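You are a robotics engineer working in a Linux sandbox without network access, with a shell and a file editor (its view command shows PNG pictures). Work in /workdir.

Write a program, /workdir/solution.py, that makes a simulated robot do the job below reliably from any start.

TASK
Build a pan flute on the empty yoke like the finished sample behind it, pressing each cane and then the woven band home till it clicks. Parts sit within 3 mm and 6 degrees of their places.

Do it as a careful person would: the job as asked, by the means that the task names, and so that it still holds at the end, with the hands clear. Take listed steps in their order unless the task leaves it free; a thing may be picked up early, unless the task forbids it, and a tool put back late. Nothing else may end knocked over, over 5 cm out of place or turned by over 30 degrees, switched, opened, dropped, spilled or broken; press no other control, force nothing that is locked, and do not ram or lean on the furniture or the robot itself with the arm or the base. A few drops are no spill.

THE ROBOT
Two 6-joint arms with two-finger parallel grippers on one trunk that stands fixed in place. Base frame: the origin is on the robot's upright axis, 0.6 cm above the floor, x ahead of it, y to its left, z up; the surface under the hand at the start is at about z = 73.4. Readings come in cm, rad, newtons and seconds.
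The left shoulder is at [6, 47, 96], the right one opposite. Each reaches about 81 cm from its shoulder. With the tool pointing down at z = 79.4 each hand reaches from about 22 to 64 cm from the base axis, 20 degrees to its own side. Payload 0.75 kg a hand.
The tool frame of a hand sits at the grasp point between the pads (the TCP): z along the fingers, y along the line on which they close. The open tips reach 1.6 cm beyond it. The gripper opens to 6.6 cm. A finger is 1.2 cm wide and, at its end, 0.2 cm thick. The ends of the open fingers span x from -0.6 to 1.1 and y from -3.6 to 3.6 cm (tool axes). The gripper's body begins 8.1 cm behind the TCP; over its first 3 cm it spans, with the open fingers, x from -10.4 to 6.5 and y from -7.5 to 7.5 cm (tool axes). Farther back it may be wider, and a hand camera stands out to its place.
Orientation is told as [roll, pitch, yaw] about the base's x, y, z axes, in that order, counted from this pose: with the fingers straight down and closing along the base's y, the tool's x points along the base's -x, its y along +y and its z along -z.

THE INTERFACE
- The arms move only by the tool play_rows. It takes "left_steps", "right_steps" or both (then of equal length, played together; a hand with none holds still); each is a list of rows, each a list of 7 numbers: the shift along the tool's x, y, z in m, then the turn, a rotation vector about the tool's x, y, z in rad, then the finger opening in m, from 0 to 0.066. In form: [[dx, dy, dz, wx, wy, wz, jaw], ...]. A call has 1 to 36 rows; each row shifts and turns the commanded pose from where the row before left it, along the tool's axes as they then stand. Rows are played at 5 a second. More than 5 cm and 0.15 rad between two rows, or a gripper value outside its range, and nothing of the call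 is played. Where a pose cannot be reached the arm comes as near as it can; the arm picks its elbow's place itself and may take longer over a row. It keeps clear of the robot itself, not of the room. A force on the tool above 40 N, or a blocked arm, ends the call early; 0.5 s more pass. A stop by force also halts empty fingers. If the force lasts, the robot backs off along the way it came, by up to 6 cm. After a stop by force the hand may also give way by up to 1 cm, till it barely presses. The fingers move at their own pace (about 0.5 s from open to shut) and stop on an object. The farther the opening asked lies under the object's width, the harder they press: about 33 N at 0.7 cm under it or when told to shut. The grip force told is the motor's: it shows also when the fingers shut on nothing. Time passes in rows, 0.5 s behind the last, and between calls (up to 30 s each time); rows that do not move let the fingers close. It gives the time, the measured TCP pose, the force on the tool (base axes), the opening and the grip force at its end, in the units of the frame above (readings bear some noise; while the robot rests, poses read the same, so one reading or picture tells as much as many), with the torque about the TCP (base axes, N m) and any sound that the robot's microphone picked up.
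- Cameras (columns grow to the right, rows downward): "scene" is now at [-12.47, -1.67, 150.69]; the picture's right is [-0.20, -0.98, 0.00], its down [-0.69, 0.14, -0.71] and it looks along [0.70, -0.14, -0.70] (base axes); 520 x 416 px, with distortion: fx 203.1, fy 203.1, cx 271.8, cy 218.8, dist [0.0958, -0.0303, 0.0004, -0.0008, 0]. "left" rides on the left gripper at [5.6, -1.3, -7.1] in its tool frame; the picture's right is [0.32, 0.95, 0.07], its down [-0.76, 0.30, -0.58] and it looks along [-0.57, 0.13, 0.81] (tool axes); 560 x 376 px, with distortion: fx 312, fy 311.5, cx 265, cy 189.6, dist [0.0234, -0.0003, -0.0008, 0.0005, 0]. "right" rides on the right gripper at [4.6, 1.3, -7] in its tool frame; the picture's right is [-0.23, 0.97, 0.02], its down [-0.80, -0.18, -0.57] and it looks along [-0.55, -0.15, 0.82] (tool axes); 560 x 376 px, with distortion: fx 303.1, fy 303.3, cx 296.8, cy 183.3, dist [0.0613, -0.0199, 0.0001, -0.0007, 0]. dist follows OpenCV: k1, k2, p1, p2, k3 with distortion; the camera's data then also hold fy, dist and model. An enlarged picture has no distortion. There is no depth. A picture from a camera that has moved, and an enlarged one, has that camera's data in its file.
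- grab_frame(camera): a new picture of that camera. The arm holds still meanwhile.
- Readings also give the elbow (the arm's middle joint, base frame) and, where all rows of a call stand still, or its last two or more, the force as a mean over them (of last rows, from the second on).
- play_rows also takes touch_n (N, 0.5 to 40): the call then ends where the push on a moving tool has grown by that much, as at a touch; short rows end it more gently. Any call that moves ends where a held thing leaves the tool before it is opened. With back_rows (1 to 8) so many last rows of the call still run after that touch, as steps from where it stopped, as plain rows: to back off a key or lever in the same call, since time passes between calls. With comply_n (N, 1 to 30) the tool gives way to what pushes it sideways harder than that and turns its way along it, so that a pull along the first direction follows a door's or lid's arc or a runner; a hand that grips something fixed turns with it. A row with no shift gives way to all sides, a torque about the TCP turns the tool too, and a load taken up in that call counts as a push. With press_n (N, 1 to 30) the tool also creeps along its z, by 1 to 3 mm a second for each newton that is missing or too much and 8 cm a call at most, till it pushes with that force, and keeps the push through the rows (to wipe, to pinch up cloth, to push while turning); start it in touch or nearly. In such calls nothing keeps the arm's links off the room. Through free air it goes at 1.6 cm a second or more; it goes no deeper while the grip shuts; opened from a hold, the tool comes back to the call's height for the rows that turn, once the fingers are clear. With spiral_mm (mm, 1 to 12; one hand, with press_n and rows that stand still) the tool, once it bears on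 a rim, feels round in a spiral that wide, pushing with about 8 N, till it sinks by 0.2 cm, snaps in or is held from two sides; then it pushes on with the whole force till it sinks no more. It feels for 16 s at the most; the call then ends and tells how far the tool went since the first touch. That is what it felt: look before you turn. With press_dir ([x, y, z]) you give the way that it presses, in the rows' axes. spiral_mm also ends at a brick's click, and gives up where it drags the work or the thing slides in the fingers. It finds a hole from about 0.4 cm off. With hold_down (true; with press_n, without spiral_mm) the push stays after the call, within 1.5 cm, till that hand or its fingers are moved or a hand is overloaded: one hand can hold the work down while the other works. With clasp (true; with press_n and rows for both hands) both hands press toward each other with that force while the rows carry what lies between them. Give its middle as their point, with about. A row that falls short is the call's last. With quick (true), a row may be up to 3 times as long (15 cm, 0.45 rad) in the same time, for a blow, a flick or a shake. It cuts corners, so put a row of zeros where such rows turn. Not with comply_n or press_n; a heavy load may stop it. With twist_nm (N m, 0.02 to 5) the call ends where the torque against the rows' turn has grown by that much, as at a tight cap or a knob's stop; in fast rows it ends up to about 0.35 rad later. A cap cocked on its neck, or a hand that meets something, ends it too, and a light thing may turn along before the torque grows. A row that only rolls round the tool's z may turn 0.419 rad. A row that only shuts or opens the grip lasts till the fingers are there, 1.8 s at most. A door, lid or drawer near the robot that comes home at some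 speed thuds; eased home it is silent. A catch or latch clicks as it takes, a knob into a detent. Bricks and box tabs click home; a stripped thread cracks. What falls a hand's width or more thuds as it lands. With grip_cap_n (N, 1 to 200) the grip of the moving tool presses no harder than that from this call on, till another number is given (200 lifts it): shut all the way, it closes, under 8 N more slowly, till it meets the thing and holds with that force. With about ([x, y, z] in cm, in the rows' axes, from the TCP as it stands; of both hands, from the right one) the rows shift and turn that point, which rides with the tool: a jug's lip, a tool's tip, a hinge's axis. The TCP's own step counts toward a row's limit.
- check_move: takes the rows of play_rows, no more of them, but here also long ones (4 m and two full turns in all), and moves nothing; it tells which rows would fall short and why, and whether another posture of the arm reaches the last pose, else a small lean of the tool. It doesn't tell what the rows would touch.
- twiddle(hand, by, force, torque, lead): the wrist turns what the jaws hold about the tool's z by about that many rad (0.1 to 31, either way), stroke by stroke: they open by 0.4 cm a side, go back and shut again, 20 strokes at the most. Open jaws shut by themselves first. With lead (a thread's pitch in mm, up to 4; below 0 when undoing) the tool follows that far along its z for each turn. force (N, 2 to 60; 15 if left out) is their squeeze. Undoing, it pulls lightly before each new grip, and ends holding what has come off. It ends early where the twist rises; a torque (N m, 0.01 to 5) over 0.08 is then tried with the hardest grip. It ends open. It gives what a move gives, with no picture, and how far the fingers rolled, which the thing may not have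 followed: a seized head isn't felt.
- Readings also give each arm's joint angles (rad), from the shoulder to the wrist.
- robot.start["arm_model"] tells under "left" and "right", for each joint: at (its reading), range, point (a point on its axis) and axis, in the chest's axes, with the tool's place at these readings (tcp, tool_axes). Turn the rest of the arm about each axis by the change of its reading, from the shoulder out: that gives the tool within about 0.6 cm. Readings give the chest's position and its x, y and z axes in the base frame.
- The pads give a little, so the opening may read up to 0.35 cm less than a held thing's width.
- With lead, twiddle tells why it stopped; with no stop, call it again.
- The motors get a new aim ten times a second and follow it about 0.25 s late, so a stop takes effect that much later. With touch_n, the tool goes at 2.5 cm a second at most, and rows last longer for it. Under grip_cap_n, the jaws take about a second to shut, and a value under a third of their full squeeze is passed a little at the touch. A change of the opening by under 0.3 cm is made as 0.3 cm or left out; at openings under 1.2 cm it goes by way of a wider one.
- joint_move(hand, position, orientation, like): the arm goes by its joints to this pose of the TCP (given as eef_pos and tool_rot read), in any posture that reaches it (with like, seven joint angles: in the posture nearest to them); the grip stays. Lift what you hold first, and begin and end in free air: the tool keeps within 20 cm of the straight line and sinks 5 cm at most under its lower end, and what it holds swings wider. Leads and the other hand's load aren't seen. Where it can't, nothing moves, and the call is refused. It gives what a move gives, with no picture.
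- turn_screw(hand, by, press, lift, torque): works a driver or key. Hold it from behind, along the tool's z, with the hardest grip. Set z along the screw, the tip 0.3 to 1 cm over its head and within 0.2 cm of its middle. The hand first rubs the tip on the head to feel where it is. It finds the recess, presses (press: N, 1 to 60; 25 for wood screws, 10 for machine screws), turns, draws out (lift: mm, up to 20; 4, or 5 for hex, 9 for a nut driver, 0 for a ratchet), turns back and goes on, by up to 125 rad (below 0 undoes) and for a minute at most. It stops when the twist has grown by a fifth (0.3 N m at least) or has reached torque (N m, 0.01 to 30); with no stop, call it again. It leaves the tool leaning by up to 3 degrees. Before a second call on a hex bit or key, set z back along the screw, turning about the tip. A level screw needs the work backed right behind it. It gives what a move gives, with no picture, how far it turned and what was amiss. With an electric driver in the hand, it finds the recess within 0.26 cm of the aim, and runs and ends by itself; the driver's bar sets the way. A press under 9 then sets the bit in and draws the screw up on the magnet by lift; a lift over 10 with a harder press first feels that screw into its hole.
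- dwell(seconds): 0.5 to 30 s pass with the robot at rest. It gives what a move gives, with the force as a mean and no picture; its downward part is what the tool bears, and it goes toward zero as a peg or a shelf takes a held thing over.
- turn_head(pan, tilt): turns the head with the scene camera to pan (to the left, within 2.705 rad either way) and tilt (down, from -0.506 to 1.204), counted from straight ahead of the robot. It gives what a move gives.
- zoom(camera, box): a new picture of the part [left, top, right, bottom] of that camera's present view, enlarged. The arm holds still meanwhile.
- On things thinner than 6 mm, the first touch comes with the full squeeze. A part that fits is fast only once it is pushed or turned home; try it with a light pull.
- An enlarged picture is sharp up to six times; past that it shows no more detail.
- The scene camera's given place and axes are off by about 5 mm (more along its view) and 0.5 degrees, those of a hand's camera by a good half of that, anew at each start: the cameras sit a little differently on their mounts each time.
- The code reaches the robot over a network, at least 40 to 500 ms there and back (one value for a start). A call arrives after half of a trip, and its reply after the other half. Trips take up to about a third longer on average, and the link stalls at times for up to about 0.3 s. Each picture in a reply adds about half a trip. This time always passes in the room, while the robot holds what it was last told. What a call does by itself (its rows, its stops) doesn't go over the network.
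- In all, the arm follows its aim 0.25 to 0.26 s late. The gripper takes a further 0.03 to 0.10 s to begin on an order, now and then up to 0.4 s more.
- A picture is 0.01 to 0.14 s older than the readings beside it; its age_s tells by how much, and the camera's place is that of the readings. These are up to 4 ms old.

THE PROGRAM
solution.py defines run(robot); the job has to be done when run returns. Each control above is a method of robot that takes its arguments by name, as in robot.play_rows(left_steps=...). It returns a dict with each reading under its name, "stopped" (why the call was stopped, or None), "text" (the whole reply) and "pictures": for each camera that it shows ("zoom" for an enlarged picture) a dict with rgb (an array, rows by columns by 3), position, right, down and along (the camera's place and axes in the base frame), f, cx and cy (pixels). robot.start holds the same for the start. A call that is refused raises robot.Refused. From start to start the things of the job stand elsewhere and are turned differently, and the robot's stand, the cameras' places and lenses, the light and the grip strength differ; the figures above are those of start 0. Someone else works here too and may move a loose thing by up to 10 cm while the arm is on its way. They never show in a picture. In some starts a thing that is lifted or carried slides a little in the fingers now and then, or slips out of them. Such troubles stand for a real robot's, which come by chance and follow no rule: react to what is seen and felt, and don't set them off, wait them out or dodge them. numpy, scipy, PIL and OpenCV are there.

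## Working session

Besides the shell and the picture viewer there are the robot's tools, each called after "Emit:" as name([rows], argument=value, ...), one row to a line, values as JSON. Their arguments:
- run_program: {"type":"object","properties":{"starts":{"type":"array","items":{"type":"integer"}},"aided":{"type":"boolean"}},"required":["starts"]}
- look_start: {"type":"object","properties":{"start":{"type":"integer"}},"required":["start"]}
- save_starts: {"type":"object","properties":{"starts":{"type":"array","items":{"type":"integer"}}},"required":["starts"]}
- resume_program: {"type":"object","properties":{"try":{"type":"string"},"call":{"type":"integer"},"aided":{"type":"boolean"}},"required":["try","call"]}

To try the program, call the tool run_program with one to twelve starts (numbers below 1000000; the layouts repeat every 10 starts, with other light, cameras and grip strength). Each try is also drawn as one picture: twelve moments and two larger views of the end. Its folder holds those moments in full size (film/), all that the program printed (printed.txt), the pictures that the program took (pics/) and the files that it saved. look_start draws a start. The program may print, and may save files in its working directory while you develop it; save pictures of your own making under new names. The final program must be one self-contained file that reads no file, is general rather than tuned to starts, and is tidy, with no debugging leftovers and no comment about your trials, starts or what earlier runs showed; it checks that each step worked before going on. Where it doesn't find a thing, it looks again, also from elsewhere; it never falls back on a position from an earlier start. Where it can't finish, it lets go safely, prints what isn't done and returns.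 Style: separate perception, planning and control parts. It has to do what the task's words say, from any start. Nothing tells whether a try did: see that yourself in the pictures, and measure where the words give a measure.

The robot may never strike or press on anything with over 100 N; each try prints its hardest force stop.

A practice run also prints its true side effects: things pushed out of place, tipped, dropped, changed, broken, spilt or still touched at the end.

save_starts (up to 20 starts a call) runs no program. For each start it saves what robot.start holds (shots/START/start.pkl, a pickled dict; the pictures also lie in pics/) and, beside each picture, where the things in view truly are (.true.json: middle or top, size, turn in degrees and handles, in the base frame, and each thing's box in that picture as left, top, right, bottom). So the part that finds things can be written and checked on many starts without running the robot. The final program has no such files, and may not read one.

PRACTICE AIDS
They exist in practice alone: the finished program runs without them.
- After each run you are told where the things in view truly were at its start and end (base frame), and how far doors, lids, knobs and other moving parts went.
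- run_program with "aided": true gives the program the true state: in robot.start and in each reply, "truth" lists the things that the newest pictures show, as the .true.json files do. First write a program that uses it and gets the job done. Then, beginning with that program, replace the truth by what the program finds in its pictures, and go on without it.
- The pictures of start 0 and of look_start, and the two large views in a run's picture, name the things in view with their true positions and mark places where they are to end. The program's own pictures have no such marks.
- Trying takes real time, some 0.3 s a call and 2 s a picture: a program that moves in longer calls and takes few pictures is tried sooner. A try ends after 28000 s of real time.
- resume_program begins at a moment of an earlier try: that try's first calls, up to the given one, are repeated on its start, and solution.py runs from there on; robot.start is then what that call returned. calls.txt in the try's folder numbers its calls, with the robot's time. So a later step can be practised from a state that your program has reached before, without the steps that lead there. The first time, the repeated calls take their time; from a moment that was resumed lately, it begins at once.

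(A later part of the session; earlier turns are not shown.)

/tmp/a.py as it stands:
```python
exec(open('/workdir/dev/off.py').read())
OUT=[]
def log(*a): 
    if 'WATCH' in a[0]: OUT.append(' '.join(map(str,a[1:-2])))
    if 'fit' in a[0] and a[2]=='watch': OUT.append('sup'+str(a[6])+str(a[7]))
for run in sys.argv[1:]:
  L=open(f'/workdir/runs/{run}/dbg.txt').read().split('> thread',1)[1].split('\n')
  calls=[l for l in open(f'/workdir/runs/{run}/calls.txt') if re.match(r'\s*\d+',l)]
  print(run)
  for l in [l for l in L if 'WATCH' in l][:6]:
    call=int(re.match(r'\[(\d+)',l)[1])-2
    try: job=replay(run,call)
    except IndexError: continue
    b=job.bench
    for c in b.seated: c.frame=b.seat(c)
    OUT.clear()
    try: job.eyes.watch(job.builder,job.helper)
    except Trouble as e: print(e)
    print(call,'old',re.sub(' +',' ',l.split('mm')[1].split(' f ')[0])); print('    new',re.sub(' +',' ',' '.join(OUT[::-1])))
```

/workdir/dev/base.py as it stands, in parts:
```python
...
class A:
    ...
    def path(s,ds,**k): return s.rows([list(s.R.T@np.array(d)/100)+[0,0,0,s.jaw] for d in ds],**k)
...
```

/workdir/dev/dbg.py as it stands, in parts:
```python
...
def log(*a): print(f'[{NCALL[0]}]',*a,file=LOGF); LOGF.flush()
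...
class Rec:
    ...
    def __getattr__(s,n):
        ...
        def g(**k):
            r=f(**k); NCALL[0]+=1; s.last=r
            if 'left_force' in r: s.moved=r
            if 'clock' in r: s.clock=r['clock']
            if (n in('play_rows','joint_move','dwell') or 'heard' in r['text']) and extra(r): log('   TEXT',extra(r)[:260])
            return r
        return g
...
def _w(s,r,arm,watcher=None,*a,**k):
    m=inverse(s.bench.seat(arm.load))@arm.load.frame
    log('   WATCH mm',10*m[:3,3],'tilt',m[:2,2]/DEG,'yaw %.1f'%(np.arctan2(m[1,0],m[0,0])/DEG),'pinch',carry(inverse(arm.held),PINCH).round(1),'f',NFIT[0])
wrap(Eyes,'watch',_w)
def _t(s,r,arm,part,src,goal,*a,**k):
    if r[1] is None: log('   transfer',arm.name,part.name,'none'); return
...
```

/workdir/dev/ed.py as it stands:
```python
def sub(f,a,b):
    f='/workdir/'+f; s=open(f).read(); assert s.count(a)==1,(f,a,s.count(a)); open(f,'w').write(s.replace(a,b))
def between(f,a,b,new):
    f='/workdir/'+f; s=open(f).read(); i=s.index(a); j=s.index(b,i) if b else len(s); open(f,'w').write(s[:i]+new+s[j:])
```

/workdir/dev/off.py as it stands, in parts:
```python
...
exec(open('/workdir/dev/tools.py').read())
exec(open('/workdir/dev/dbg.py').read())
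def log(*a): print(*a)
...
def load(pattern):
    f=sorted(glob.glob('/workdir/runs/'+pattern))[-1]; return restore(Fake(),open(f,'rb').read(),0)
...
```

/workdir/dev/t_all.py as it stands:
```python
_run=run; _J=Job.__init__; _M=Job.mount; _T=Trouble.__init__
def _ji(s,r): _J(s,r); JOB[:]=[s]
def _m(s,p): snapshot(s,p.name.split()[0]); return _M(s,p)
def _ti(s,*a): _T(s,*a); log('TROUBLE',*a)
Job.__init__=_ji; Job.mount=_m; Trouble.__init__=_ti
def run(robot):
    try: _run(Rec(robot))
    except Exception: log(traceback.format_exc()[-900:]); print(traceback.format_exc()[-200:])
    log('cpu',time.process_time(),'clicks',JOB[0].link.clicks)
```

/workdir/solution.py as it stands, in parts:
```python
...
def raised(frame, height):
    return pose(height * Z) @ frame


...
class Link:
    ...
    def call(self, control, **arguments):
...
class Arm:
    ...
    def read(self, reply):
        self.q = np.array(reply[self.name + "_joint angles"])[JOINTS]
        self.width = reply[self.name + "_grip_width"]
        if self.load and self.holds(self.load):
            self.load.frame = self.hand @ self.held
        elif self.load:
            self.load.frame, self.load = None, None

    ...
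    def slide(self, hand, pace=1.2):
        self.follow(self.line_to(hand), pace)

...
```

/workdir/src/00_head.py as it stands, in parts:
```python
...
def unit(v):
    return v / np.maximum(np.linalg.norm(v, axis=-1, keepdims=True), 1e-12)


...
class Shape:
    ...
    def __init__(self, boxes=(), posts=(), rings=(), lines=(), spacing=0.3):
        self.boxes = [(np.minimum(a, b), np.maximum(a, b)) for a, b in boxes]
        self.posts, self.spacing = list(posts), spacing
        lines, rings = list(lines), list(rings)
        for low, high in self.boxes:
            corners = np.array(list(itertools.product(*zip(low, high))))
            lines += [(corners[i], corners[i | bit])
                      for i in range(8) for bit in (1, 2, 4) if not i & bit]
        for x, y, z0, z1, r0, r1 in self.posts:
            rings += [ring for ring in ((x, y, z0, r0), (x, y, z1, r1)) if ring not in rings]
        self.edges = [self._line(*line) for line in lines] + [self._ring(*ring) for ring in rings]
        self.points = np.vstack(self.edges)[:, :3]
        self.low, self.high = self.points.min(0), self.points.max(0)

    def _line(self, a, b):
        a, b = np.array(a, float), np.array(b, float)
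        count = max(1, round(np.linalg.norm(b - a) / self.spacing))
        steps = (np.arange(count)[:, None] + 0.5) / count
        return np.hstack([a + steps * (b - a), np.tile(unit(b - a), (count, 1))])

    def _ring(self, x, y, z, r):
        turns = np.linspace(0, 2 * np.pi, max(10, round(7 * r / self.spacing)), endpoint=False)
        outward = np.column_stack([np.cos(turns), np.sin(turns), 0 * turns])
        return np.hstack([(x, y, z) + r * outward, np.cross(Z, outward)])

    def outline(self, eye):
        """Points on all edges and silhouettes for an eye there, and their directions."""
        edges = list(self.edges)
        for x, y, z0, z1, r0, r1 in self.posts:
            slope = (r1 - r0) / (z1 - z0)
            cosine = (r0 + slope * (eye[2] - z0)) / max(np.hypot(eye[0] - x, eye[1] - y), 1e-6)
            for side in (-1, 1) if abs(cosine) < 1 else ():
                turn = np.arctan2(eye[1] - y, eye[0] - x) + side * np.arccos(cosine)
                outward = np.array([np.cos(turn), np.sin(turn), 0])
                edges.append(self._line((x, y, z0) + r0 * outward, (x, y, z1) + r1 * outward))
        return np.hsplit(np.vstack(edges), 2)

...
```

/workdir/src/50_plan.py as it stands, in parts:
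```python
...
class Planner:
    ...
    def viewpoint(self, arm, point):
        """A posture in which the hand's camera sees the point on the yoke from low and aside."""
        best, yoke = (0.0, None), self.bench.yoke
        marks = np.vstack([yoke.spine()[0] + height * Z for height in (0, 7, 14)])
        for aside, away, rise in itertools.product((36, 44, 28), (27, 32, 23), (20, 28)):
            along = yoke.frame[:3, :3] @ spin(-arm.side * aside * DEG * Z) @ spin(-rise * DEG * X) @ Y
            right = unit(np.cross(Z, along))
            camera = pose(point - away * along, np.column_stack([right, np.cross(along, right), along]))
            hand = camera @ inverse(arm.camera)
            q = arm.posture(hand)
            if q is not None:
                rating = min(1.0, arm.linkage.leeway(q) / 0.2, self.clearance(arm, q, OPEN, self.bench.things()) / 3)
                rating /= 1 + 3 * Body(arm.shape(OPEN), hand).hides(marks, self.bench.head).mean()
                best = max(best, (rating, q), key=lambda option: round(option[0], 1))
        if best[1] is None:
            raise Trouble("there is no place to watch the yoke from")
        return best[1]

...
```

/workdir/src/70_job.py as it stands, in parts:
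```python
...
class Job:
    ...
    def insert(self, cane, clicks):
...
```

View /tmp/o.png

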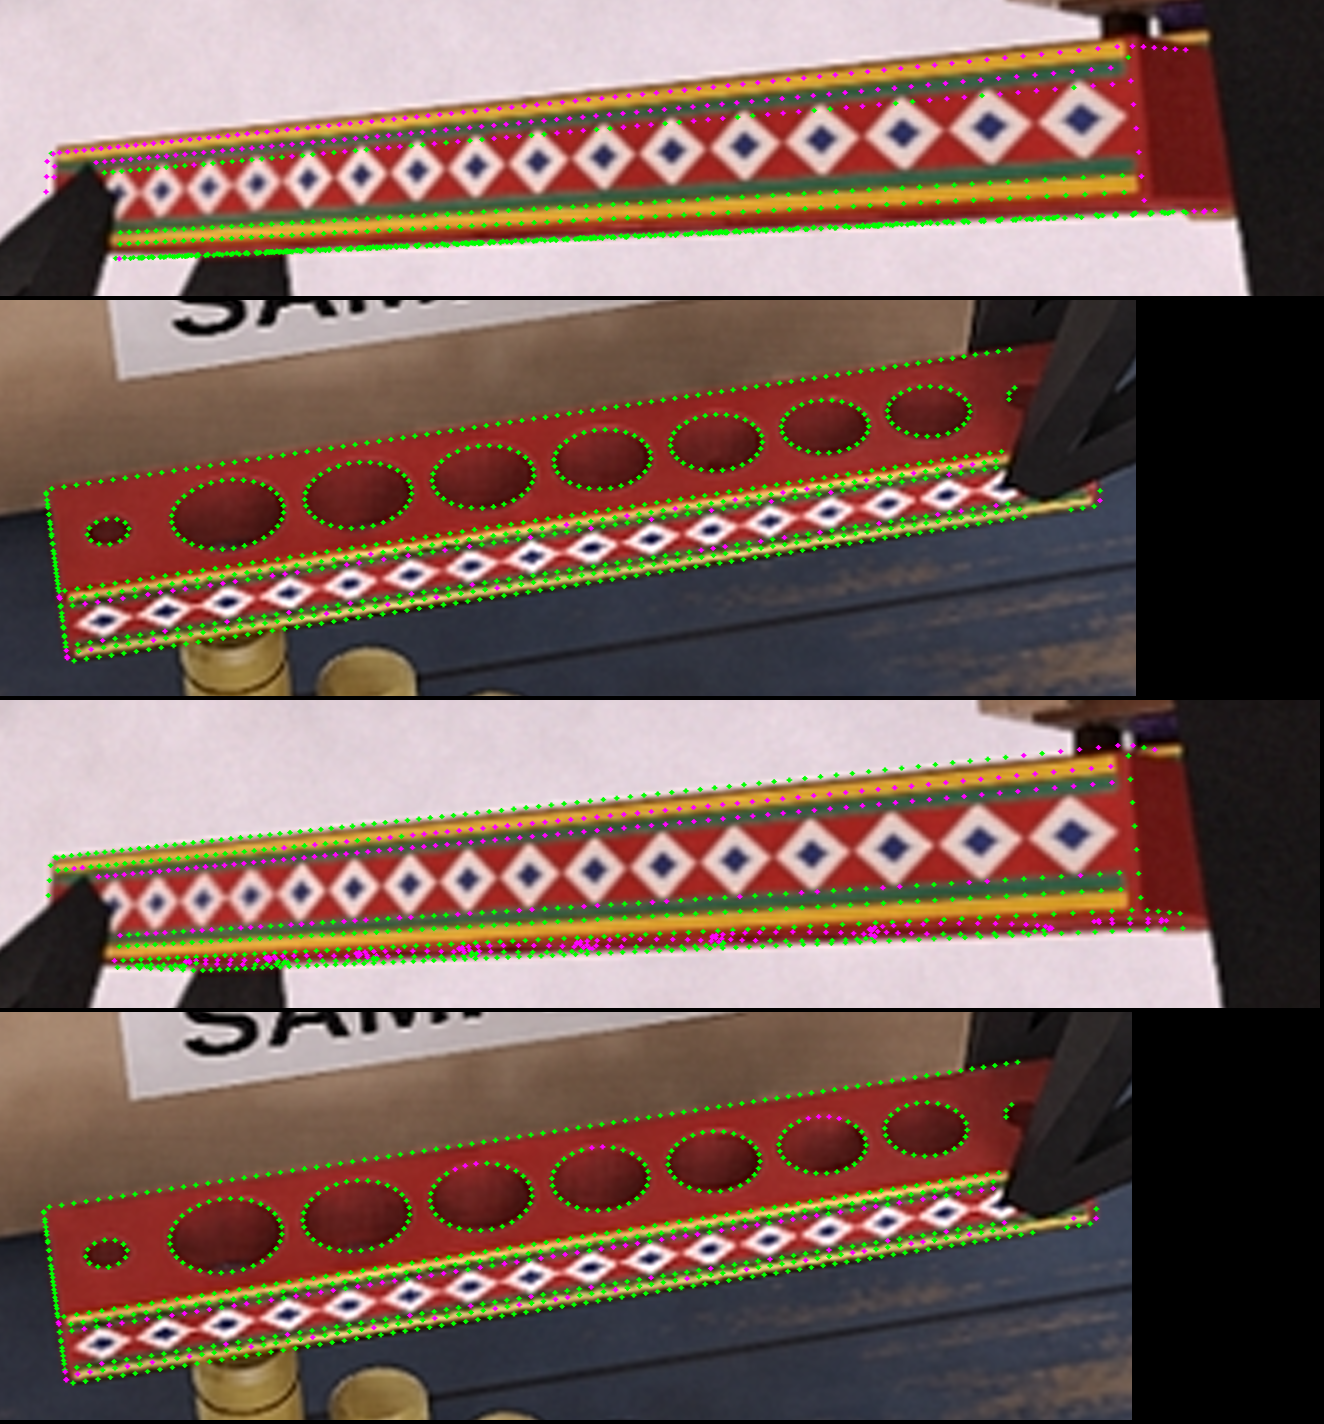

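```bash
cd /workdir && python3 - <<'EOF'
import sys; sys.path.insert(0,'dev')
from ed import *
sub('src/00_head.py','''        lines, rings = list(lines), list(rings)
''','''        lines, rims = list(lines), []
''')
sub('src/00_head.py','''            rings += [ring for ring in ((x, y, z0, r0), (x, y, z1, r1)) if ring not in rings]
        self.edges = [self._line(*line) for line in lines] + [self._ring(*ring) for ring in rings]
        self.points = np.vstack(self.edges)[:, :3]
''','''            rims += [rim for rim in ((x, y, z0, r0), (x, y, z1, r1)) if rim not in rims]
        self.edges = [self._line(*line) for line in lines] + [self._ring(*rim) for rim in rims]
        self.rings = [self._ring(*ring) for ring in rings]
        self.points = np.vstack(self.edges)[:, :3]
''')
sub('src/00_head.py','''        edges = list(self.edges)
''','''        edges = self.edges + [ring for ring in self.rings if abs(unit(eye - ring[0, :3])[2]) > 0.25]
''')
sub('src/50_plan.py','''for height in (0, 7, 14)])''','''for height in (0, 7, 14, 17)])''')
sub('src/50_plan.py','''rating /= 1 + 3 * Body''','''rating /= 1 + 6 * Body''')
EOF
python3 /tmp/a.py 023_start106 023_start107 023_start109 023_start119 023_start115 023_start102| grep -v old
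```

```text
023_start106
    new [ 3.14 -1.37 134.76] tilt [-10.55 -0.66] yaw 0.2 pinch [8.4 0. 1.3] sup[0.83 0.68][787, 590]
    new [ 1.68 -1.27 131.88] tilt [0.32 0.5 ] yaw -0.2 pinch [8.4 0. 1.3] sup[0.83 0.65][799, 592]
    new [ -0.81 -0.82 132.23] tilt [0.44 0.02] yaw 0.4 pinch [8.4 0.1 1.3] sup[0.83 0.66][812, 589]
    new [ -0.95 -0.61 116.29] tilt [3.01 0.16] yaw 0.1 pinch [8.4 0.1 1.3] sup[0.84 0.63][817, 589]
    new [ 0.66 -1.63 133.65] tilt [0.33 0.69] yaw 0.3 pinch [8.4 0.1 1.3] sup[0.83 0.65][815, 595]
    new [ 0.24 -1.45 128.62] tilt [-0.04 -1.23] yaw 0.4 pinch [8.4 0.1 1.3] sup[0.84 0.66][810, 589]
023_start107
    new [ 0.21 -1.18 134.43] tilt [ 0.07 -0.54] yaw 0.2 pinch [8.5 0.1 0.8] sup[0.77 0.68][682, 605]
    new [ 0.65 -0.14 107.71] tilt [ 0.08 -2.34] yaw -0.2 pinch [8.4 0.1 1. ] sup[0.79 0.64][627, 605]
    new [-0.73 -0.07 94.01] tilt [ 0.29 -0.47] yaw -0.1 pinch [8.5 0. 1. ] sup[0.8 0.58][579, 596]
023_start109
    new [ 1.23 -4.88 131.95] tilt [-0.12 -1.27] yaw 0.0 pinch [-6.9 0.2 1.2] sup[0.81 0.67][740, 518]
    new [ -0.83 -1.05 131.13] tilt [-0.34 -2.56] yaw -0.3 pinch [-6.9 0.2 1.2] sup[0.82 0.56][738, 520]
    new [ 0.55 1.14 127.55] tilt [-0.59 -2.98] yaw -0.4 pinch [-6.8 0.2 1.2] sup[0.82 0.6 ][734, 513]
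    new [ 1.01 3.26 123.52] tilt [-1.66 -3.37] yaw -0.1 pinch [-6.9 0.3 1.4] sup[0.69 0.62][741, 503]
    new [ 0.2 -3.37 119.76] tilt [ 1.16 -0.35] yaw -0.4 pinch [-6.8 0.2 1.3] sup[0.81 0.64][744, 514]
023_start119
    new [ -2.6 -5.58 148.83] tilt [ 0.07 -0.64] yaw 1.6 pinch [8.6 0.1 1.3] sup[0.7 0.65][784, 623]
    new [ 3.39 -1.6 130.61] tilt [-0.28 -2.44] yaw -0.0 pinch [8.5 0.1 1.3] sup[0.79 0.65][780, 624]
    new [ 0.02 -1.69 130.93] tilt [0.26 0.31] yaw -1.0 pinch [8.6 0.3 1.2] sup[0.7 0.59][785, 623]
    new [ -0.02 -1.22 128.99] tilt [-0.17 0.26] yaw 0.1 pinch [8.5 0.1 1.3] sup[0.77 0.66][775, 623]
    new [ 0.74 -0.57 123.91] tilt [-0.19 -1.74] yaw -0.7 pinch [8.5 0.1 1.4] sup[0.79 0.66][773, 623]
    new [ -0.48 -0.47 107.99] tilt [ 0.25 -4.07] yaw -0.1 pinch [8.5 0.2 1.3] sup[0.79 0.55][731, 622]
023_start115
    new [ 0.09 -5.74 128.29] tilt [-0.06 0.43] yaw 0.4 pinch [ 5. -0.1 1.4] sup[0.74 0.53][669, 546]
    new [ -1.16 -4.25 134.9 ] tilt [ 0.81 -2.6 ] yaw 1.7 pinch [4.9 0.1 1.3] sup[0.78 0.59][676, 558]
    new [ 1.54 -0.77 125.62] tilt [-0.13 -0.23] yaw -0.0 pinch [5. 0.3 1.2] sup[0.72 0.62][678, 550]
    new [ -1.44 -0.89 128.81] tilt [ 0.88 -3.21] yaw 1.1 pinch [4.9 0.1 1.3] sup[0.78 0.6 ][674, 549]
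    new [ 0. -0.83 107.19] tilt [ 0.71 -2.38] yaw 1.0 pinch [4.9 0. 1.4] sup[0.81 0.59][664, 544]
023_start102
    new [ 0.86 -3.3 132.32] tilt [0.13 0.92] yaw -0.1 pinch [3.2 0.1 1.3] sup[0.74 0.66][554, 585]
    new [ -0.12 -3.19 132.43] tilt [0.4 0.67] yaw 0.2 pinch [3.2 0.2 1.2] sup[0.74 0.66][544, 579]
    new [ -2.33 -2.98 117.18] tilt [4.16 0.01] yaw 0.4 pinch [3.2 0.1 1.2] sup[0.76 0.66][566, 589]
    new [ 0.88 -4.2 132.5 ] tilt [0.4 1.08] yaw 1.2 pinch [3.1 0.1 1.2] sup[0.73 0.65][558, 582]
    new [ -0.61 -4.32 131.02] tilt [0.15 0.83] yaw 0.7 pinch [3.1 0.1 1.3] sup[0.73 0.65][556, 590]
```

```bash
cd /workdir && f=$(ls shots/0/pics/*scene*.true.json | head -1); python3 -c "
import json;t=json.load(open('$f'));t=t.get('things',t) if isinstance(t,dict) else t
for x in t:
    if any(w in x['name'] for w in ('woven','red','yoke')): print(x)"
python3 - <<'EOF'
import sys; sys.path.insert(0,'dev')
from ed import *
sub('dev/dbg.py',"""PINCH).round(1),'f',NFIT[0])""","""PINCH).round(1),'f',NFIT[0])
    if arm.load is s.bench.band and watcher and hasattr(s.link.robot,'seen'):
        T=s.link.robot.seen; log('   TRUE',[(k[:8],T[k]['centre'],T[k].get('turn'),T[k].get('tilt')) for k in T if any(w in k for w in('woven','red','purple'))],'est',arm.load.middle,s.bench.canes[0].middle,s.bench.canes[6].middle)""")
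sub('dev/dbg.py',"""            if 'left_force' in r: s.moved=r
""","""            if 'left_force' in r: s.moved=r
            t=r.get('truth') or []
            for x in (t.get('things',t) if isinstance(t,dict) else t): s.__dict__.setdefault('seen',{})[x['name']]=x
""")
sub('dev/dbg.py',"hasattr(s.link.robot,'seen')","'seen' in vars(s.link.robot)")
EOF
cat src/*.py dev/dbg.py dev/t_all.py > solution.py; python3 -c "import ast;ast.parse(open('/workdir/solution.py').read())"
```

```text
{'name': 'red-banded cane', 'centre': [52.4, 9.4, 82.2], 'size': [2.3, 2.3, 16.5], 'yaw': -91.0, 'tilt': 0, 'foot_top_z': [73.9, 90.4], 'box': [212, 214, 223, 239]}
{'name': 'woven band', 'centre': [34.4, -28.9, 74.2], 'size': [19.0, 3.0, 1.6], 'yaw': 87.0, 'tilt': 0, 'foot_top_z': [73.4, 75.0], 'box': [290, 251, 335, 264]}
{'name': 'flute yoke', 'centre': [51.2, -15.0, 78.1], 'size': [19.0, 3.0, 3.2], 'yaw': -91.0, 'tilt': 0, 'foot_top_z': [76.5, 79.7], 'box': [253, 223, 293, 235]}
```

```bash
cd /workdir && sed -i "s/T\[k\].get('turn')/T[k].get('yaw')/" dev/dbg.py && cat src/*.py dev/dbg.py dev/t_all.py > solution.py
```

```text
(no output)
```

Emit:
run_program(starts=[101,102,106,107,109,115,119,103], aided=true)

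```text
start 101: the program ran to its end; ended at 693 s after 354 calls; force stops 0; side effects: none; picture: runs/024_start101/film.png
truly, at the start (base frame, cm): red-banded cane middle [54.2, -40.6, 82.2], turned -89.0 degrees; orange-banded cane middle [53.0, 10.8, 81.3], turned -89.0 degrees; yellow-banded cane middle [52.7, 21.2, 80.5], turned -89.0 degrees; green-banded cane middle [54.1, -35.4, 80.1], turned -89.0 degrees; teal-banded cane middle [53.1, 5.6, 79.4], turned -89.0 degrees; blue-banded cane middle [52.9, 16.0, 78.8], turned -89.0 degrees; purple-banded cane middle [54.3, -45.8, 78.3], turned -89.0 degrees; woven band middle [41.9, -25.1, 74.2], turned -70.0 degrees; flute yoke middle [52.6, -13.6, 78.1], turned -89.0 degrees; comb frame middle [54.1, 90.0, 79.2], turned -89.0 degrees; foundation frame middle [54.0, 95.0, 79.2], turned -89.0 degrees; crown board middle [36.2, 97.0, 74.6], turned -89.0 degrees; comb frame middle [53.9, 100.0, 79.2], turned -89.0 degrees
truly, at the end (base frame, cm): red-banded cane middle [52.4, -7.3, 82.6], turned -99.0 degrees; orange-banded cane middle [52.4, -9.7, 81.7], turned -71.0 degrees; yellow-banded cane middle [52.5, -11.9, 80.9], turned 18.0 degrees; green-banded cane middle [52.5, -14.1, 80.5], turned 75.0 degrees; teal-banded cane middle [52.6, -16.3, 79.8], turned -16.0 degrees; blue-banded cane middle [52.6, -18.3, 79.2], turned 16.0 degrees; purple-banded cane middle [52.7, -20.3, 78.7], turned 78.0 degrees; woven band middle [52.5, -13.7, 79.5], turned -89.0 degrees
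The pan flute is built.

start 102: the program ran to its end; ended at 717 s after 352 calls; force stops 0; side effects: none; picture: runs/024_start102/film.png
truly, at the start (base frame, cm): red-banded cane middle [53.9, 7.0, 82.7], turned -88.0 degrees; orange-banded cane middle [55.8, -44.3, 81.8], turned -88.0 degrees; yellow-banded cane middle [53.5, 17.4, 81.0], turned -88.0 degrees; green-banded cane middle [54.1, 1.8, 80.6], turned -88.0 degrees; teal-banded cane middle [55.6, -39.1, 80.0], turned -88.0 degrees; blue-banded cane middle [56.0, -49.5, 79.4], turned -88.0 degrees; purple-banded cane middle [53.7, 12.2, 78.8], turned -88.0 degrees; woven band middle [35.0, -27.3, 74.8], turned -77.0 degrees; comb frame middle [54.0, 86.2, 79.8], turned -88.0 degrees; crown board middle [36.1, 93.1, 75.2], turned -88.0 degrees; foundation frame middle [53.8, 91.2, 79.8], turned -88.0 degrees; flute yoke middle [53.8, -17.4, 78.7], turned -88.0 degrees; comb frame middle [53.6, 96.2, 79.8], turned -88.0 degrees
truly, at the end (base frame, cm): red-banded cane middle [53.6, -11.0, 83.1], turned 156.0 degrees; orange-banded cane middle [53.7, -13.3, 82.2], turned -86.0 degrees; yellow-banded cane middle [53.8, -15.6, 81.4], turned 43.0 degrees; green-banded cane middle [53.8, -17.8, 81.0], turned -11.0 degrees; teal-banded cane middle [53.9, -19.9, 80.4], turned 80.0 degrees; blue-banded cane middle [54.0, -22.0, 79.8], turned -72.0 degrees; purple-banded cane middle [54.1, -23.9, 79.2], turned 18.0 degrees; woven band middle [53.8, -17.3, 80.1], turned -88.0 degrees; flute yoke middle [53.8, -17.3, 78.7], turned -88.0 degrees
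The pan flute is built.

start 106: the program ran to its end; ended at 763 s after 424 calls; force stops 0; side effects: none; picture: runs/024_start106/film.png
truly, at the start (base frame, cm): red-banded cane middle [57.1, 15.9, 82.1], turned -88.0 degrees; orange-banded cane middle [58.6, -35.5, 81.2], turned -88.0 degrees; yellow-banded cane middle [56.9, 21.1, 80.4], turned -88.0 degrees; green-banded cane middle [58.4, -30.3, 80.0], turned -88.0 degrees; teal-banded cane middle [57.2, 10.7, 79.4], turned -88.0 degrees; blue-banded cane middle [56.8, 26.2, 78.8], turned -86.0 degrees; purple-banded cane middle [58.7, -40.7, 78.2], turned -88.0 degrees; woven band middle [49.7, -28.7, 74.2], turned -102.0 degrees; flute yoke middle [56.8, -8.5, 78.1], turned -88.0 degrees; comb frame middle [57.8, 95.0, 79.2], turned -88.0 degrees; crown board middle [39.9, 102.0, 74.6], turned -88.0 degrees; foundation frame middle [57.6, 100.0, 79.2], turned -88.0 degrees
truly, at the end (base frame, cm): red-banded cane middle [56.6, -2.2, 82.5], turned 146.0 degrees; orange-banded cane middle [56.6, -4.6, 81.6], turned -85.0 degrees; yellow-banded cane middle [56.7, -6.8, 80.8], turned 165.0 degrees; green-banded cane middle [56.8, -9.0, 80.4], turned -84.0 degrees; teal-banded cane middle [56.8, -11.2, 79.8], turned 165.0 degrees; blue-banded cane middle [56.9, -13.2, 79.2], turned 135.0 degrees; purple-banded cane middle [56.9, -15.2, 78.6], turned -73.0 degrees; woven band middle [56.7, -8.6, 79.5], turned -88.0 degrees
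The pan flute is built.

start 107: the program ran to its end; ended at 824 s after 409 calls; force stops 0; side effects: none; picture: runs/024_start107/film.png
truly, at the start (base frame, cm): red-banded cane middle [54.0, 7.9, 83.5], turned -88.0 degrees; orange-banded cane middle [55.4, -38.3, 82.7], turned -88.0 degrees; yellow-banded cane middle [54.1, 2.7, 81.8], turned -88.0 degrees; green-banded cane middle [55.8, -48.7, 81.4], turned -88.0 degrees; teal-banded cane middle [53.8, 13.1, 80.8], turned -88.0 degrees; blue-banded cane middle [55.6, -43.5, 80.2], turned -88.0 degrees; purple-banded cane middle [53.6, 18.3, 79.6], turned -88.0 degrees; woven band middle [45.4, -26.0, 75.6], turned -88.0 degrees
truly, at the end (base frame, cm): red-banded cane middle [53.5, -10.2, 83.9], turned 140.0 degrees; orange-banded cane middle [53.6, -12.6, 83.0], turned 78.0 degrees; yellow-banded cane middle [53.6, -14.9, 82.2], turned -14.0 degrees; green-banded cane middle [53.7, -17.1, 81.8], turned -72.0 degrees; teal-banded cane middle [53.8, -19.2, 81.2], turned -103.0 degrees; blue-banded cane middle [53.8, -21.2, 80.6], turned 82.0 degrees; purple-banded cane middle [53.9, -23.2, 80.0], turned 17.0 degrees; woven band middle [53.7, -16.6, 80.9], turned -88.0 degrees; flute yoke middle [53.7, -16.6, 79.5], turned -88.0 degrees
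The pan flute is built.

start 109: the program ran to its end; ended at 956 s after 432 calls; force stops 0; side effects: none; picture: runs/024_start109/film.png
truly, at the start (base frame, cm): red-banded cane middle [60.4, -27.7, 83.5], turned -87.0 degrees; orange-banded cane middle [57.4, 23.6, 82.6], turned -87.0 degrees; yellow-banded cane middle [60.7, -32.9, 81.8], turned -87.0 degrees; green-banded cane middle [56.8, 34.0, 81.4], turned -87.0 degrees; teal-banded cane middle [57.1, 28.8, 80.8], turned -87.0 degrees; blue-banded cane middle [57.7, 18.4, 80.2], turned -87.0 degrees; purple-banded cane middle [60.1, -22.5, 79.6], turned -87.0 degrees; woven band middle [49.6, -25.1, 75.6], turned -88.0 degrees; flute yoke middle [57.8, -0.8, 79.5], turned -87.0 degrees
truly, at the end (base frame, cm): red-banded cane middle [57.5, 5.6, 83.9], turned -53.0 degrees; orange-banded cane middle [57.6, 3.2, 83.0], turned -68.0 degrees; yellow-banded cane middle [57.7, 0.9, 82.2], turned -50.0 degrees; green-banded cane middle [57.8, -1.3, 81.8], turned -61.0 degrees; teal-banded cane middle [58.0, -3.4, 81.2], turned -62.0 degrees; blue-banded cane middle [58.1, -5.4, 80.6], turned -180.0 degrees; purple-banded cane middle [58.2, -7.4, 80.0], turned 69.0 degrees; woven band middle [57.8, -0.8, 80.9], turned -87.0 degrees
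Trying again, as the band is not where it was.
The pan flute is built.

start 115: the program ran to its end; ended at 1031 s after 442 calls; force stops 0; side effects: none; picture: runs/024_start115/film.png
truly, at the start (base frame, cm): red-banded cane middle [56.6, 15.1, 83.1], turned -90.0 degrees; orange-banded cane middle [56.6, 25.5, 82.2], turned -90.0 degrees; yellow-banded cane middle [56.6, 20.3, 81.3], turned -90.0 degrees; green-banded cane middle [56.5, 30.7, 80.9], turned -90.0 degrees; teal-banded cane middle [56.7, -31.1, 80.3], turned -90.0 degrees; blue-banded cane middle [56.7, -25.9, 79.7], turned -90.0 degrees; purple-banded cane middle [56.7, -36.3, 79.1], turned -90.0 degrees; woven band middle [34.4, -18.1, 75.1], turned -131.0 degrees; flute yoke middle [55.6, -4.1, 79.0], turned -90.0 degrees; comb frame middle [59.4, 99.4, 80.1], turned -90.0 degrees
truly, at the end (base frame, cm): red-banded cane middle [55.6, 2.2, 83.4], turned 114.0 degrees; orange-banded cane middle [55.6, -0.1, 82.5], turned 141.0 degrees; yellow-banded cane middle [55.6, -2.4, 81.7], turned 92.0 degrees; green-banded cane middle [55.6, -4.6, 81.3], turned 82.0 degrees; teal-banded cane middle [55.6, -6.7, 80.7], turned 0.0 degrees; blue-banded cane middle [55.6, -8.8, 80.1], turned 44.0 degrees; purple-banded cane middle [55.6, -10.7, 79.5], turned -90.0 degrees; woven band middle [55.6, -4.1, 80.4], turned -90.0 degrees
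The pan flute is built.

start 119: the program ran to its end; ended at 1086 s after 459 calls; force stops 0; side effects: none; picture: runs/024_start119/film.png
truly, at the start (base frame, cm): red-banded cane middle [60.4, -27.7, 83.3], turned -87.0 degrees; orange-banded cane middle [57.4, 23.6, 82.4], turned -87.0 degrees; yellow-banded cane middle [60.7, -32.9, 81.6], turned -87.0 degrees; green-banded cane middle [56.8, 34.0, 81.2], turned -87.0 degrees; teal-banded cane middle [57.1, 28.8, 80.5], turned -87.0 degrees; blue-banded cane middle [57.7, 18.4, 79.9], turned -87.0 degrees; purple-banded cane middle [60.1, -22.5, 79.4], turned -87.0 degrees; woven band middle [49.6, -25.1, 75.3], turned -88.0 degrees; flute yoke middle [57.8, -0.8, 79.2], turned -87.0 degrees
truly, at the end (base frame, cm): red-banded cane middle [57.4, 5.6, 83.7], turned 22.0 degrees; orange-banded cane middle [57.6, 3.2, 82.8], turned 142.0 degrees; yellow-banded cane middle [57.7, 0.9, 82.0], turned -89.0 degrees; green-banded cane middle [57.9, -1.3, 81.6], turned -119.0 degrees; teal-banded cane middle [58.0, -3.4, 80.9], turned -113.0 degrees; blue-banded cane middle [58.1, -5.4, 80.3], turned -113.0 degrees; purple-banded cane middle [58.2, -7.4, 79.8], turned -79.0 degrees; woven band middle [57.8, -0.8, 80.7], turned -87.0 degrees
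The pan flute is built.

start 103: the program ran to its end; ended at 1041 s after 460 calls; force stops 0; side effects: none; picture: runs/024_start103/film.png
truly, at the start (base frame, cm): red-banded cane middle [59.1, -24.5, 82.1], turned -90.0 degrees; orange-banded cane middle [58.9, 21.7, 81.2], turned -90.0 degrees; yellow-banded cane middle [58.8, 32.1, 80.4], turned -90.0 degrees; green-banded cane middle [59.1, -29.7, 80.0], turned -90.0 degrees; teal-banded cane middle [58.9, 16.5, 79.4], turned -90.0 degrees; blue-banded cane middle [58.8, 26.9, 78.8], turned -90.0 degrees; purple-banded cane middle [59.2, -34.9, 78.2], turned -90.0 degrees; woven band middle [47.4, -28.7, 74.2], turned -90.0 degrees
truly, at the end (base frame, cm): red-banded cane middle [57.9, 3.6, 82.5], turned 15.0 degrees; orange-banded cane middle [57.9, 1.2, 81.6], turned 157.0 degrees; yellow-banded cane middle [57.9, -1.0, 80.8], turned -132.0 degrees; green-banded cane middle [58.0, -3.2, 80.4], turned -87.0 degrees; teal-banded cane middle [58.0, -5.4, 79.8], turned 154.0 degrees; blue-banded cane middle [58.0, -7.4, 79.2], turned -122.0 degrees; purple-banded cane middle [58.0, -9.4, 78.6], turned -90.0 degrees; woven band middle [57.9, -2.8, 79.5], turned -90.0 degrees
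The pan flute is built.
```

```bash
cd /workdir && cat > dev/band_err.py <<'EOF'
import re,sys,glob,numpy as np
np.set_printoptions(precision=1,suppress=True)
for d in sorted(glob.glob(f'/workdir/runs/{sys.argv[1]}*')):
    out=[]
    for l in open(d+'/dbg.txt'):
        if 'TRUE' not in l: continue
        a,b=l.split('TRUE')[1].split('est'); T={k[:3]:(np.array(c),y,t) for k,c,y,t in eval(a)}
        E=[np.array(x.split(),float) for x in re.findall(r'\[([^\]]*)\]',b)]
        e=(E[0]-(E[1]+E[2])/2)-(T['wov'][0]-(T['red'][0]+T['pur'][0])/2)
        out.append(str(10*e).replace('  ',' '))
    txt=open(d+'/dbg.txt').read()
    print(d[-3:],'enter',txt.count('> enter'),'push',txt.count('> push_home'),'put',txt.count('> put'),*out)
EOF
python3 dev/band_err.py 024; grep -h TROUBLE runs/024*/dbg.txt
```

```text
101 enter 7 push 0 put 3 [-0.5 -0.2 0.3] [0.5 0.5 0.2] [ 0.8 -0.3 0.2] [0.2 0.1 0.1] [ 0.2 -0.  0.1]
102 enter 7 push 0 put 3 [ 0.5 0.9 -0.6] [ 0.8 0.3 -0.5] [ 0.7 0.6 -0.2] [-0.2 0.3 -0.7]
103 enter 8 push 3 put 4 [0.1 0.2 0.5] [ 0.  0. -0.7] [ 0.1 -0. -0.2] [ 0.5 -0.2 -0.5]
106 enter 7 push 3 put 4 [ 0.6 -0.6 -0.5] [ 1.  0.3 -0.2] [ 0.5 -0.5 -0.3] [ 0.4 0. -0.9] [ 0. -0.3 -0.2] [ 0.8 -0.4 -1.1]
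107 enter 7 push 2 put 3 [-0.4 0.4 -0.8] [ 0.3 0.1 -1. ] [ 0.1 0.1 -0.4] [-0.5 0.1 0.2]
109 enter 7 push 1 put 4 [-0.  0.3 -0.1] [-0.5 -0. -0.1] [-5.4 0.8 -0.1] [-0.5 -0.1 -0.3] [ 0.1 0.1 -0.2] [ 0.2 0.2 -0.1] [ 0.3 0.5 -0.3]
115 enter 7 push 2 put 5 [ 0.5 -0.1 -0.1] [ 0.9 0. -0.9] [ 0.3 0.4 -0.9] [ 0.3 0.3 -1. ] [ 0.5 0.8 -0.3]
119 enter 7 push 2 put 4 [-0.1 -0. -0.1] [ 2.8 0.3 -0.6] [-0.5 -0.1 -0.2] [-0.5 0.5 -0.7] [-0.1 0.3 -0. ] [-0.3 -0.2 -0.4] [ 0.4 -0.2 -0.8] [ 0.6 0.4 -0.1] [ 0.4 0.6 -0.3] [ 0.2 0.2 -0.4] [ 0.1 -0. -0.3]
[337] TROUBLE the band is not where it was
```

```bash
cd /workdir && for r in 109 119; do awk '/> thread/{f=1} f' runs/024_start$r/dbg.txt | grep -v TRUE | grep -E "WATCH|fit|pass_over|slide" | head -$([ $r = 109 ] && echo 16 || echo 40) | sed -e 's/  */ /g' -e 's/\[ /[/g' -e 's/ \]/]/g' | cut -c1-125; echo; done
```

```text
[375] fit 156 find_hand 11 sup [0.71] [2969] step [0.21 0.09 0.11] [0.03 0.14 0.01]
[377] fit 159 watch band 1 sup [0.81 0.67] [724, 530] step [-0.13 0.25 -0.09] [4.7 -0.08 0.33]
[377] fit 160 watch band 1 sup [0.81 0.67] [724, 530] step [-0.13 0.25 -0.09] [4.7 -0.09 0.34]
[377] fit 161 watch band 1 sup [0.81 0.68] [724, 529] step [-0.13 0.25 -0.09] [4.71 -0.1 0.35]
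[377] WATCH mm [-4.07 1.07 149.68] tilt [3.99 -1.57] yaw 0.1 pinch [-6.8 0.1 1.2] f 161
[377] > pass_over band red cane t=870
[378] slide left miss mm [-2.32 0.03 -7.44] deg [0.64 0.72 -0.1] F [1. -1. 2.] w 2.88
[380] fit 164 watch band 1 sup [0.82 0.63] [727, 514] step [-0.02 -0.08 0.06] [-0.09 0. -0.09]
[380] WATCH mm [0.38 -3.01 122.73] tilt [0.6 0.68] yaw -0.2 pinch [-6.9 0.1 1.2] f 164
[381] slide left miss mm [0.08 -0.39 -2.34] deg [-0.05 0.29 0.22] F [2. -1. -4.] w 2.88
[383] fit 167 watch band 1 sup [0.76 0.55] [740, 527] step [-0.48 0.05 0.35] [-0.19 -0.35 -0.3]
[383] WATCH mm [-0.43 -4.85 129.72] tilt [-0.24 -0.04] yaw -0.1 pinch [-6.8 0.6 0.8] f 167
[384] slide left miss mm [-0.25 -0.62 4.34] deg [-0.48 -0.26 -0.54] F [-11. 5. -1.] w 2.88
[386] fit 170 watch band 1 sup [0.8 0.64] [735, 509] step [0.45 -0.01 -0.43] [0.41 0.26 0.48]
[386] WATCH mm [1.09 4.13 126.49] tilt [-0.07 0.01] yaw -0.1 pinch [-6.8 0.1 1.2] f 170
[387] slide left miss mm [0.09 0.78 -2.9] deg [0.46 0.06 0.53] F [14. -7. -1.] w 2.88

[392] fit 175 watch band 1 sup [0.78 0.67] [749, 625] step [-0.2 0.12 -0.13] [-4.17 -1.35 0.35]
[392] fit 176 watch band 1 sup [0.78 0.67] [748, 625] step [-0.2 0.12 -0.13] [-4.17 -1.39 0.36]
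[392] fit 177 watch band 1 sup [0.78 0.67] [749, 625] step [-0.2 0.12 -0.13] [-4.17 -1.4 0.36]
[392] WATCH mm [-0.49 -3.73 140.64] tilt [-4.27 -1.23] yaw 0.7 pinch [8.7 0. 1.3] f 177
[392] > pass_over band red cane t=973
[393] slide right miss mm [-0.14 -2. -6.67] deg [-0.4 0.57 0.17] F [3. 2. 2.] w 2.9
[395] fit 181 watch band 1 sup [0.79 0.69] [745, 621] step [0.23 0.02 -0.17] [-0.1 -0.16 -0.08]
[395] WATCH mm [2.11 1.75 121.17] tilt [-0.47 0.44] yaw 0.1 pinch [8.7 -0.2 1.5] f 181
[396] slide right miss mm [1.31 -0.42 2.04] deg [0.08 -0.08 -0.27] F [16. 7. -1.] w 2.9
[398] fit 185 watch band 1 sup [0.78 0.67] [766, 625] step [-0.3 0.01 0.21] [-0. 0.04 0.1]
[398] WATCH mm [0.2 -1.36 132.6] tilt [0.08 -0.04] yaw -0.2 pinch [8.7 0.1 1.3] f 185
[399] slide right miss mm [-0.36 1.57 1.94] deg [0.73 -0.08 -0.17] F [-1. -1. 3.] w 2.9
[401] fit 188 watch band 1 sup [0.79 0.63] [750, 622] step [0.06 -0.1 -0.04] [2.6 0.4 0.3]
[401] WATCH mm [-1.26 0.11 116.03] tilt [3.34 0.14] yaw 0.1 pinch [8.6 0. 1.3] f 188
[402] slide right miss mm [-0.03 -1.04 -0.27] deg [-0.26 -0.38 0.23] F [-12. -6. -2.] w 2.9
[404] fit 192 watch band 1 sup [0.79 0.65] [751, 617] step [0.09 -0.03 -0.08] [-0.04 0.11 -0.1]
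[404] WATCH mm [1.52 2.49 128.74] tilt [-0.32 -0.26] yaw 0.1 pinch [8.6 -0. 1.4] f 192
[405] slide right miss mm [0.49 -1.45 -4.27] deg [-0.44 0.61 -0.39] F [12. 4. 0.] w 2.9
[407] fit 196 watch band 1 sup [0.78 0.66] [746, 621] step [-0.04 0.06 0.1] [-0.01 -0.05 0.]
[407] WATCH mm [1.03 2.17 124.38] tilt [-0.41 0.59] yaw -0.4 pinch [8.6 0. 1.3] f 196
[408] slide right miss mm [0.85 1.58 6.31] deg [0.43 -0.5 0.13] F [2. -1. 4.] w 2.9
[410] fit 199 watch band 1 sup [0.79 0.64] [748, 624] step [-0.08 -0.12 -0.2] [2.13 0.26 0.1]
[410] WATCH mm [-0.89 1.62 117.47] tilt [2.55 -0.38] yaw 0.2 pinch [8.5 0.1 1.5] f 199
[411] slide right miss mm [-0.13 1.01 0.3] deg [-0.06 -0.29 0.07] F [5. 3. -4.] w 2.9
[413] fit 202 watch band 1 sup [0.78 0.65] [728, 624] step [0.06 0.09 0.2] [-0.56 0.07 -0.06]
[413] WATCH mm [-1.68 -1.15 131.65] tilt [-0.63 -0.18] yaw 0.0 pinch [8.6 0. 1.3] f 202
[414] slide right miss mm [-0.46 -1.28 -2.87] deg [-0.28 0.44 0.08] F [15. 7. -0.] w 2.9
[416] fit 205 watch band 1 sup [0.79 0.65] [740, 621] step [-0.01 0.03 0.03] [0.04 -0.07 -0.07]
[416] WATCH mm [0.98 -2.57 125.41] tilt [-0.21 0.38] yaw 0.0 pinch [8.6 0. 1.2] f 205
[417] slide right miss mm [-0.46 -0.31 -1.02] deg [0.15 0.27 -0.25] F [2. 1. 1.] w 2.9
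[419] fit 209 watch band 1 sup [0.8 0.63] [722, 615] step [0.13 -0.02 -0.13] [0.06 0.4 0.06]
[419] WATCH mm [0.44 -0.87 107.39] tilt [0.26 0.66] yaw -0.2 pinch [8.6 -0.1 1.4] f 209
[419] > pass_over band orange cane t=1012
[420] slide right miss mm [-0.6 0.61 0.08] deg [-0.12 -0.06 -0.06] F [3. -0. 2.] w 2.9
[422] fit 213 watch band 1 sup [0.8 0.54] [744, 610] step [-0.06 -0.03 0.03] [0. -0.73 -0.18]
[422] WATCH mm [-0.33 -0.6 91.49] tilt [-0.16 -0.77] yaw -0.2 pinch [8.6 -0. 1.3] f 213
[423] slide right miss mm [2.25 0.37 3.18] deg [0.21 -0.95 0.22] F [-7. -2. 2.] w 2.9
[424] slide right miss mm [-1.78 -0.39 -3.5] deg [-0.05 0.81 0.02] F [-2. -1. 2.] w 2.9
[425] slide right miss mm [-0.22 -0.87 0.94] deg [-0.06 0.53 -0.21] F [1. 1. 2.] w 2.9
[426] slide right miss mm [0.06 -0.4 -0.54] deg [0.02 -0.27 0.21] F [1. 0. 2.] w 2.9
```

```bash
cd /workdir && cat dev/t_x.py dev/x_conf.py dev/x_body.py | head -40
```

```text
def run(robot):
    robot=Rec(robot); S=os.getcwd().split('start')[-1].split('_')[0]
    g={}; exec(open('/workdir/dev/x_conf.py').read(),g)
    job=resume(robot,g['SNAP'][int(S)]); b=job.bench
    try: exec(open('/workdir/dev/x_body.py').read(),{**globals(),**locals()})
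    except Exception: log(traceback.format_exc()[-900:]); print(traceback.format_exc()[-150:])
SNAP={s:f'/workdir/runs/020_start{s}/snaps/snap_{c:03d}_a.pkl' for s,c in {14:37,9:129,25:248,13:257}.items()}
arm=[a for a in job.arms if a.jaw==0][0]
part=min(b.canes,key=lambda c:c.distance(arm.hand[:3,3][None])[0]); h0=arm.hand
def show(tag):
    F=np.round(robot.moved[arm.name+'_force']); M=np.round(robot.moved[arm.name+'_moment'],2); job.eyes.from_head(part.corners)
    log(tag,'t %.0f'%robot.clock,'d mm',10*(arm.hand-h0)[:3,3],'rot',offset(h0,arm.hand)[3:]/DEG,'F',F,M,arm.width,truth(robot,part.name.split()[0]))
def pull(push,n):
    y=arm.linkage.jacobian(arm.q)[:3]/arm.STIFFNESS
    arm.play([arm.q+arm.sag(arm.q)+push*Z@y]*n)
show('grip')
for push in [16]*4+[22]*4+[28]*4+[34]*4+[24]*14:
    pull(push,30); show(f'up {push}')
    if (arm.hand-h0)[2,3]>3: break
```

```bash
cd /workdir
cat > dev/x_conf.py <<'EOF'
SNAP={s:f'/workdir/runs/024_start{s}/snaps/snap_{c:03d}_a.pkl' for s,c in {109:374,119:389}.items()}
EOF
ls runs/024_start109/snaps | grep -E "_37[0-9]"; ls runs/024_start119/snaps | grep -E "_3(8[6-9]|9[0-3])"
cat > dev/x_body.py <<'EOF'
arm=job.builder; h0=raised(arm.hand,1.5); log('q',arm.q)
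for dz,pace in ((0,.5),(-1,.5),(0,.5),(1.5,.5),(0,.5),(-.5,.5),(-1,.5),(1,.5),(0,.2),(-.5,.2),(-1,.2)):
    g=raised(h0,dz); arm.slide(g,pace); tr=[]
    for k in range(3):
        arm.read(job.link.call('dwell',seconds=0.5)); tr.append(10*(arm.hand-g)[:3,3].round(2))
    log('  then',*tr)
EOF
cat src/*.py dev/dbg.py dev/t_x.py > solution.py
```

```text
snap_370_a.pkl
snap_371_a.pkl
snap_372_a.pkl
snap_373_a.pkl
snap_374_a.pkl
snap_378_a.pkl
snap_386_a.pkl
snap_387_a.pkl
snap_388_a.pkl
snap_389_a.pkl
snap_390_a.pkl
snap_393_a.pkl
```

Emit:
resume_program(try="024_start109", call=374)

```text
start 109: the program ran to its end; ended at 928 s after 44 calls; force stops 0; side effects: flute band is still touched; picture: runs/025_start109/film.png
truly, at the start (base frame, cm): red-banded cane middle [60.4, -27.7, 83.5], turned -87.0 degrees; orange-banded cane middle [57.4, 23.6, 82.6], turned -87.0 degrees; yellow-banded cane middle [60.7, -32.9, 81.8], turned -87.0 degrees; green-banded cane middle [56.8, 34.0, 81.4], turned -87.0 degrees; teal-banded cane middle [57.1, 28.8, 80.8], turned -87.0 degrees; blue-banded cane middle [57.7, 18.4, 80.2], turned -87.0 degrees; purple-banded cane middle [60.1, -22.5, 79.6], turned -87.0 degrees; woven band middle [49.6, -25.1, 75.6], turned -88.0 degrees; flute yoke middle [57.8, -0.8, 79.5], turned -87.0 degrees
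truly, at the end (base frame, cm): red-banded cane middle [57.4, 5.5, 83.9], turned -53.0 degrees; orange-banded cane middle [57.5, 3.2, 83.0], turned -68.0 degrees; yellow-banded cane middle [57.7, 0.9, 82.2], turned -50.0 degrees; green-banded cane middle [57.8, -1.3, 81.8], turned -61.0 degrees; teal-banded cane middle [57.9, -3.4, 81.2], turned -62.0 degrees; blue-banded cane middle [58.0, -5.5, 80.6], turned -180.0 degrees; purple-banded cane middle [58.1, -7.4, 80.0], turned 69.0 degrees; woven band middle [57.8, -0.5, 95.8], turned -86.0 degrees; flute yoke middle [57.8, -0.8, 79.5], turned -87.0 degrees; finished sample flute middle [86.7, 0.9, 92.9], turned -87.0 degrees
```

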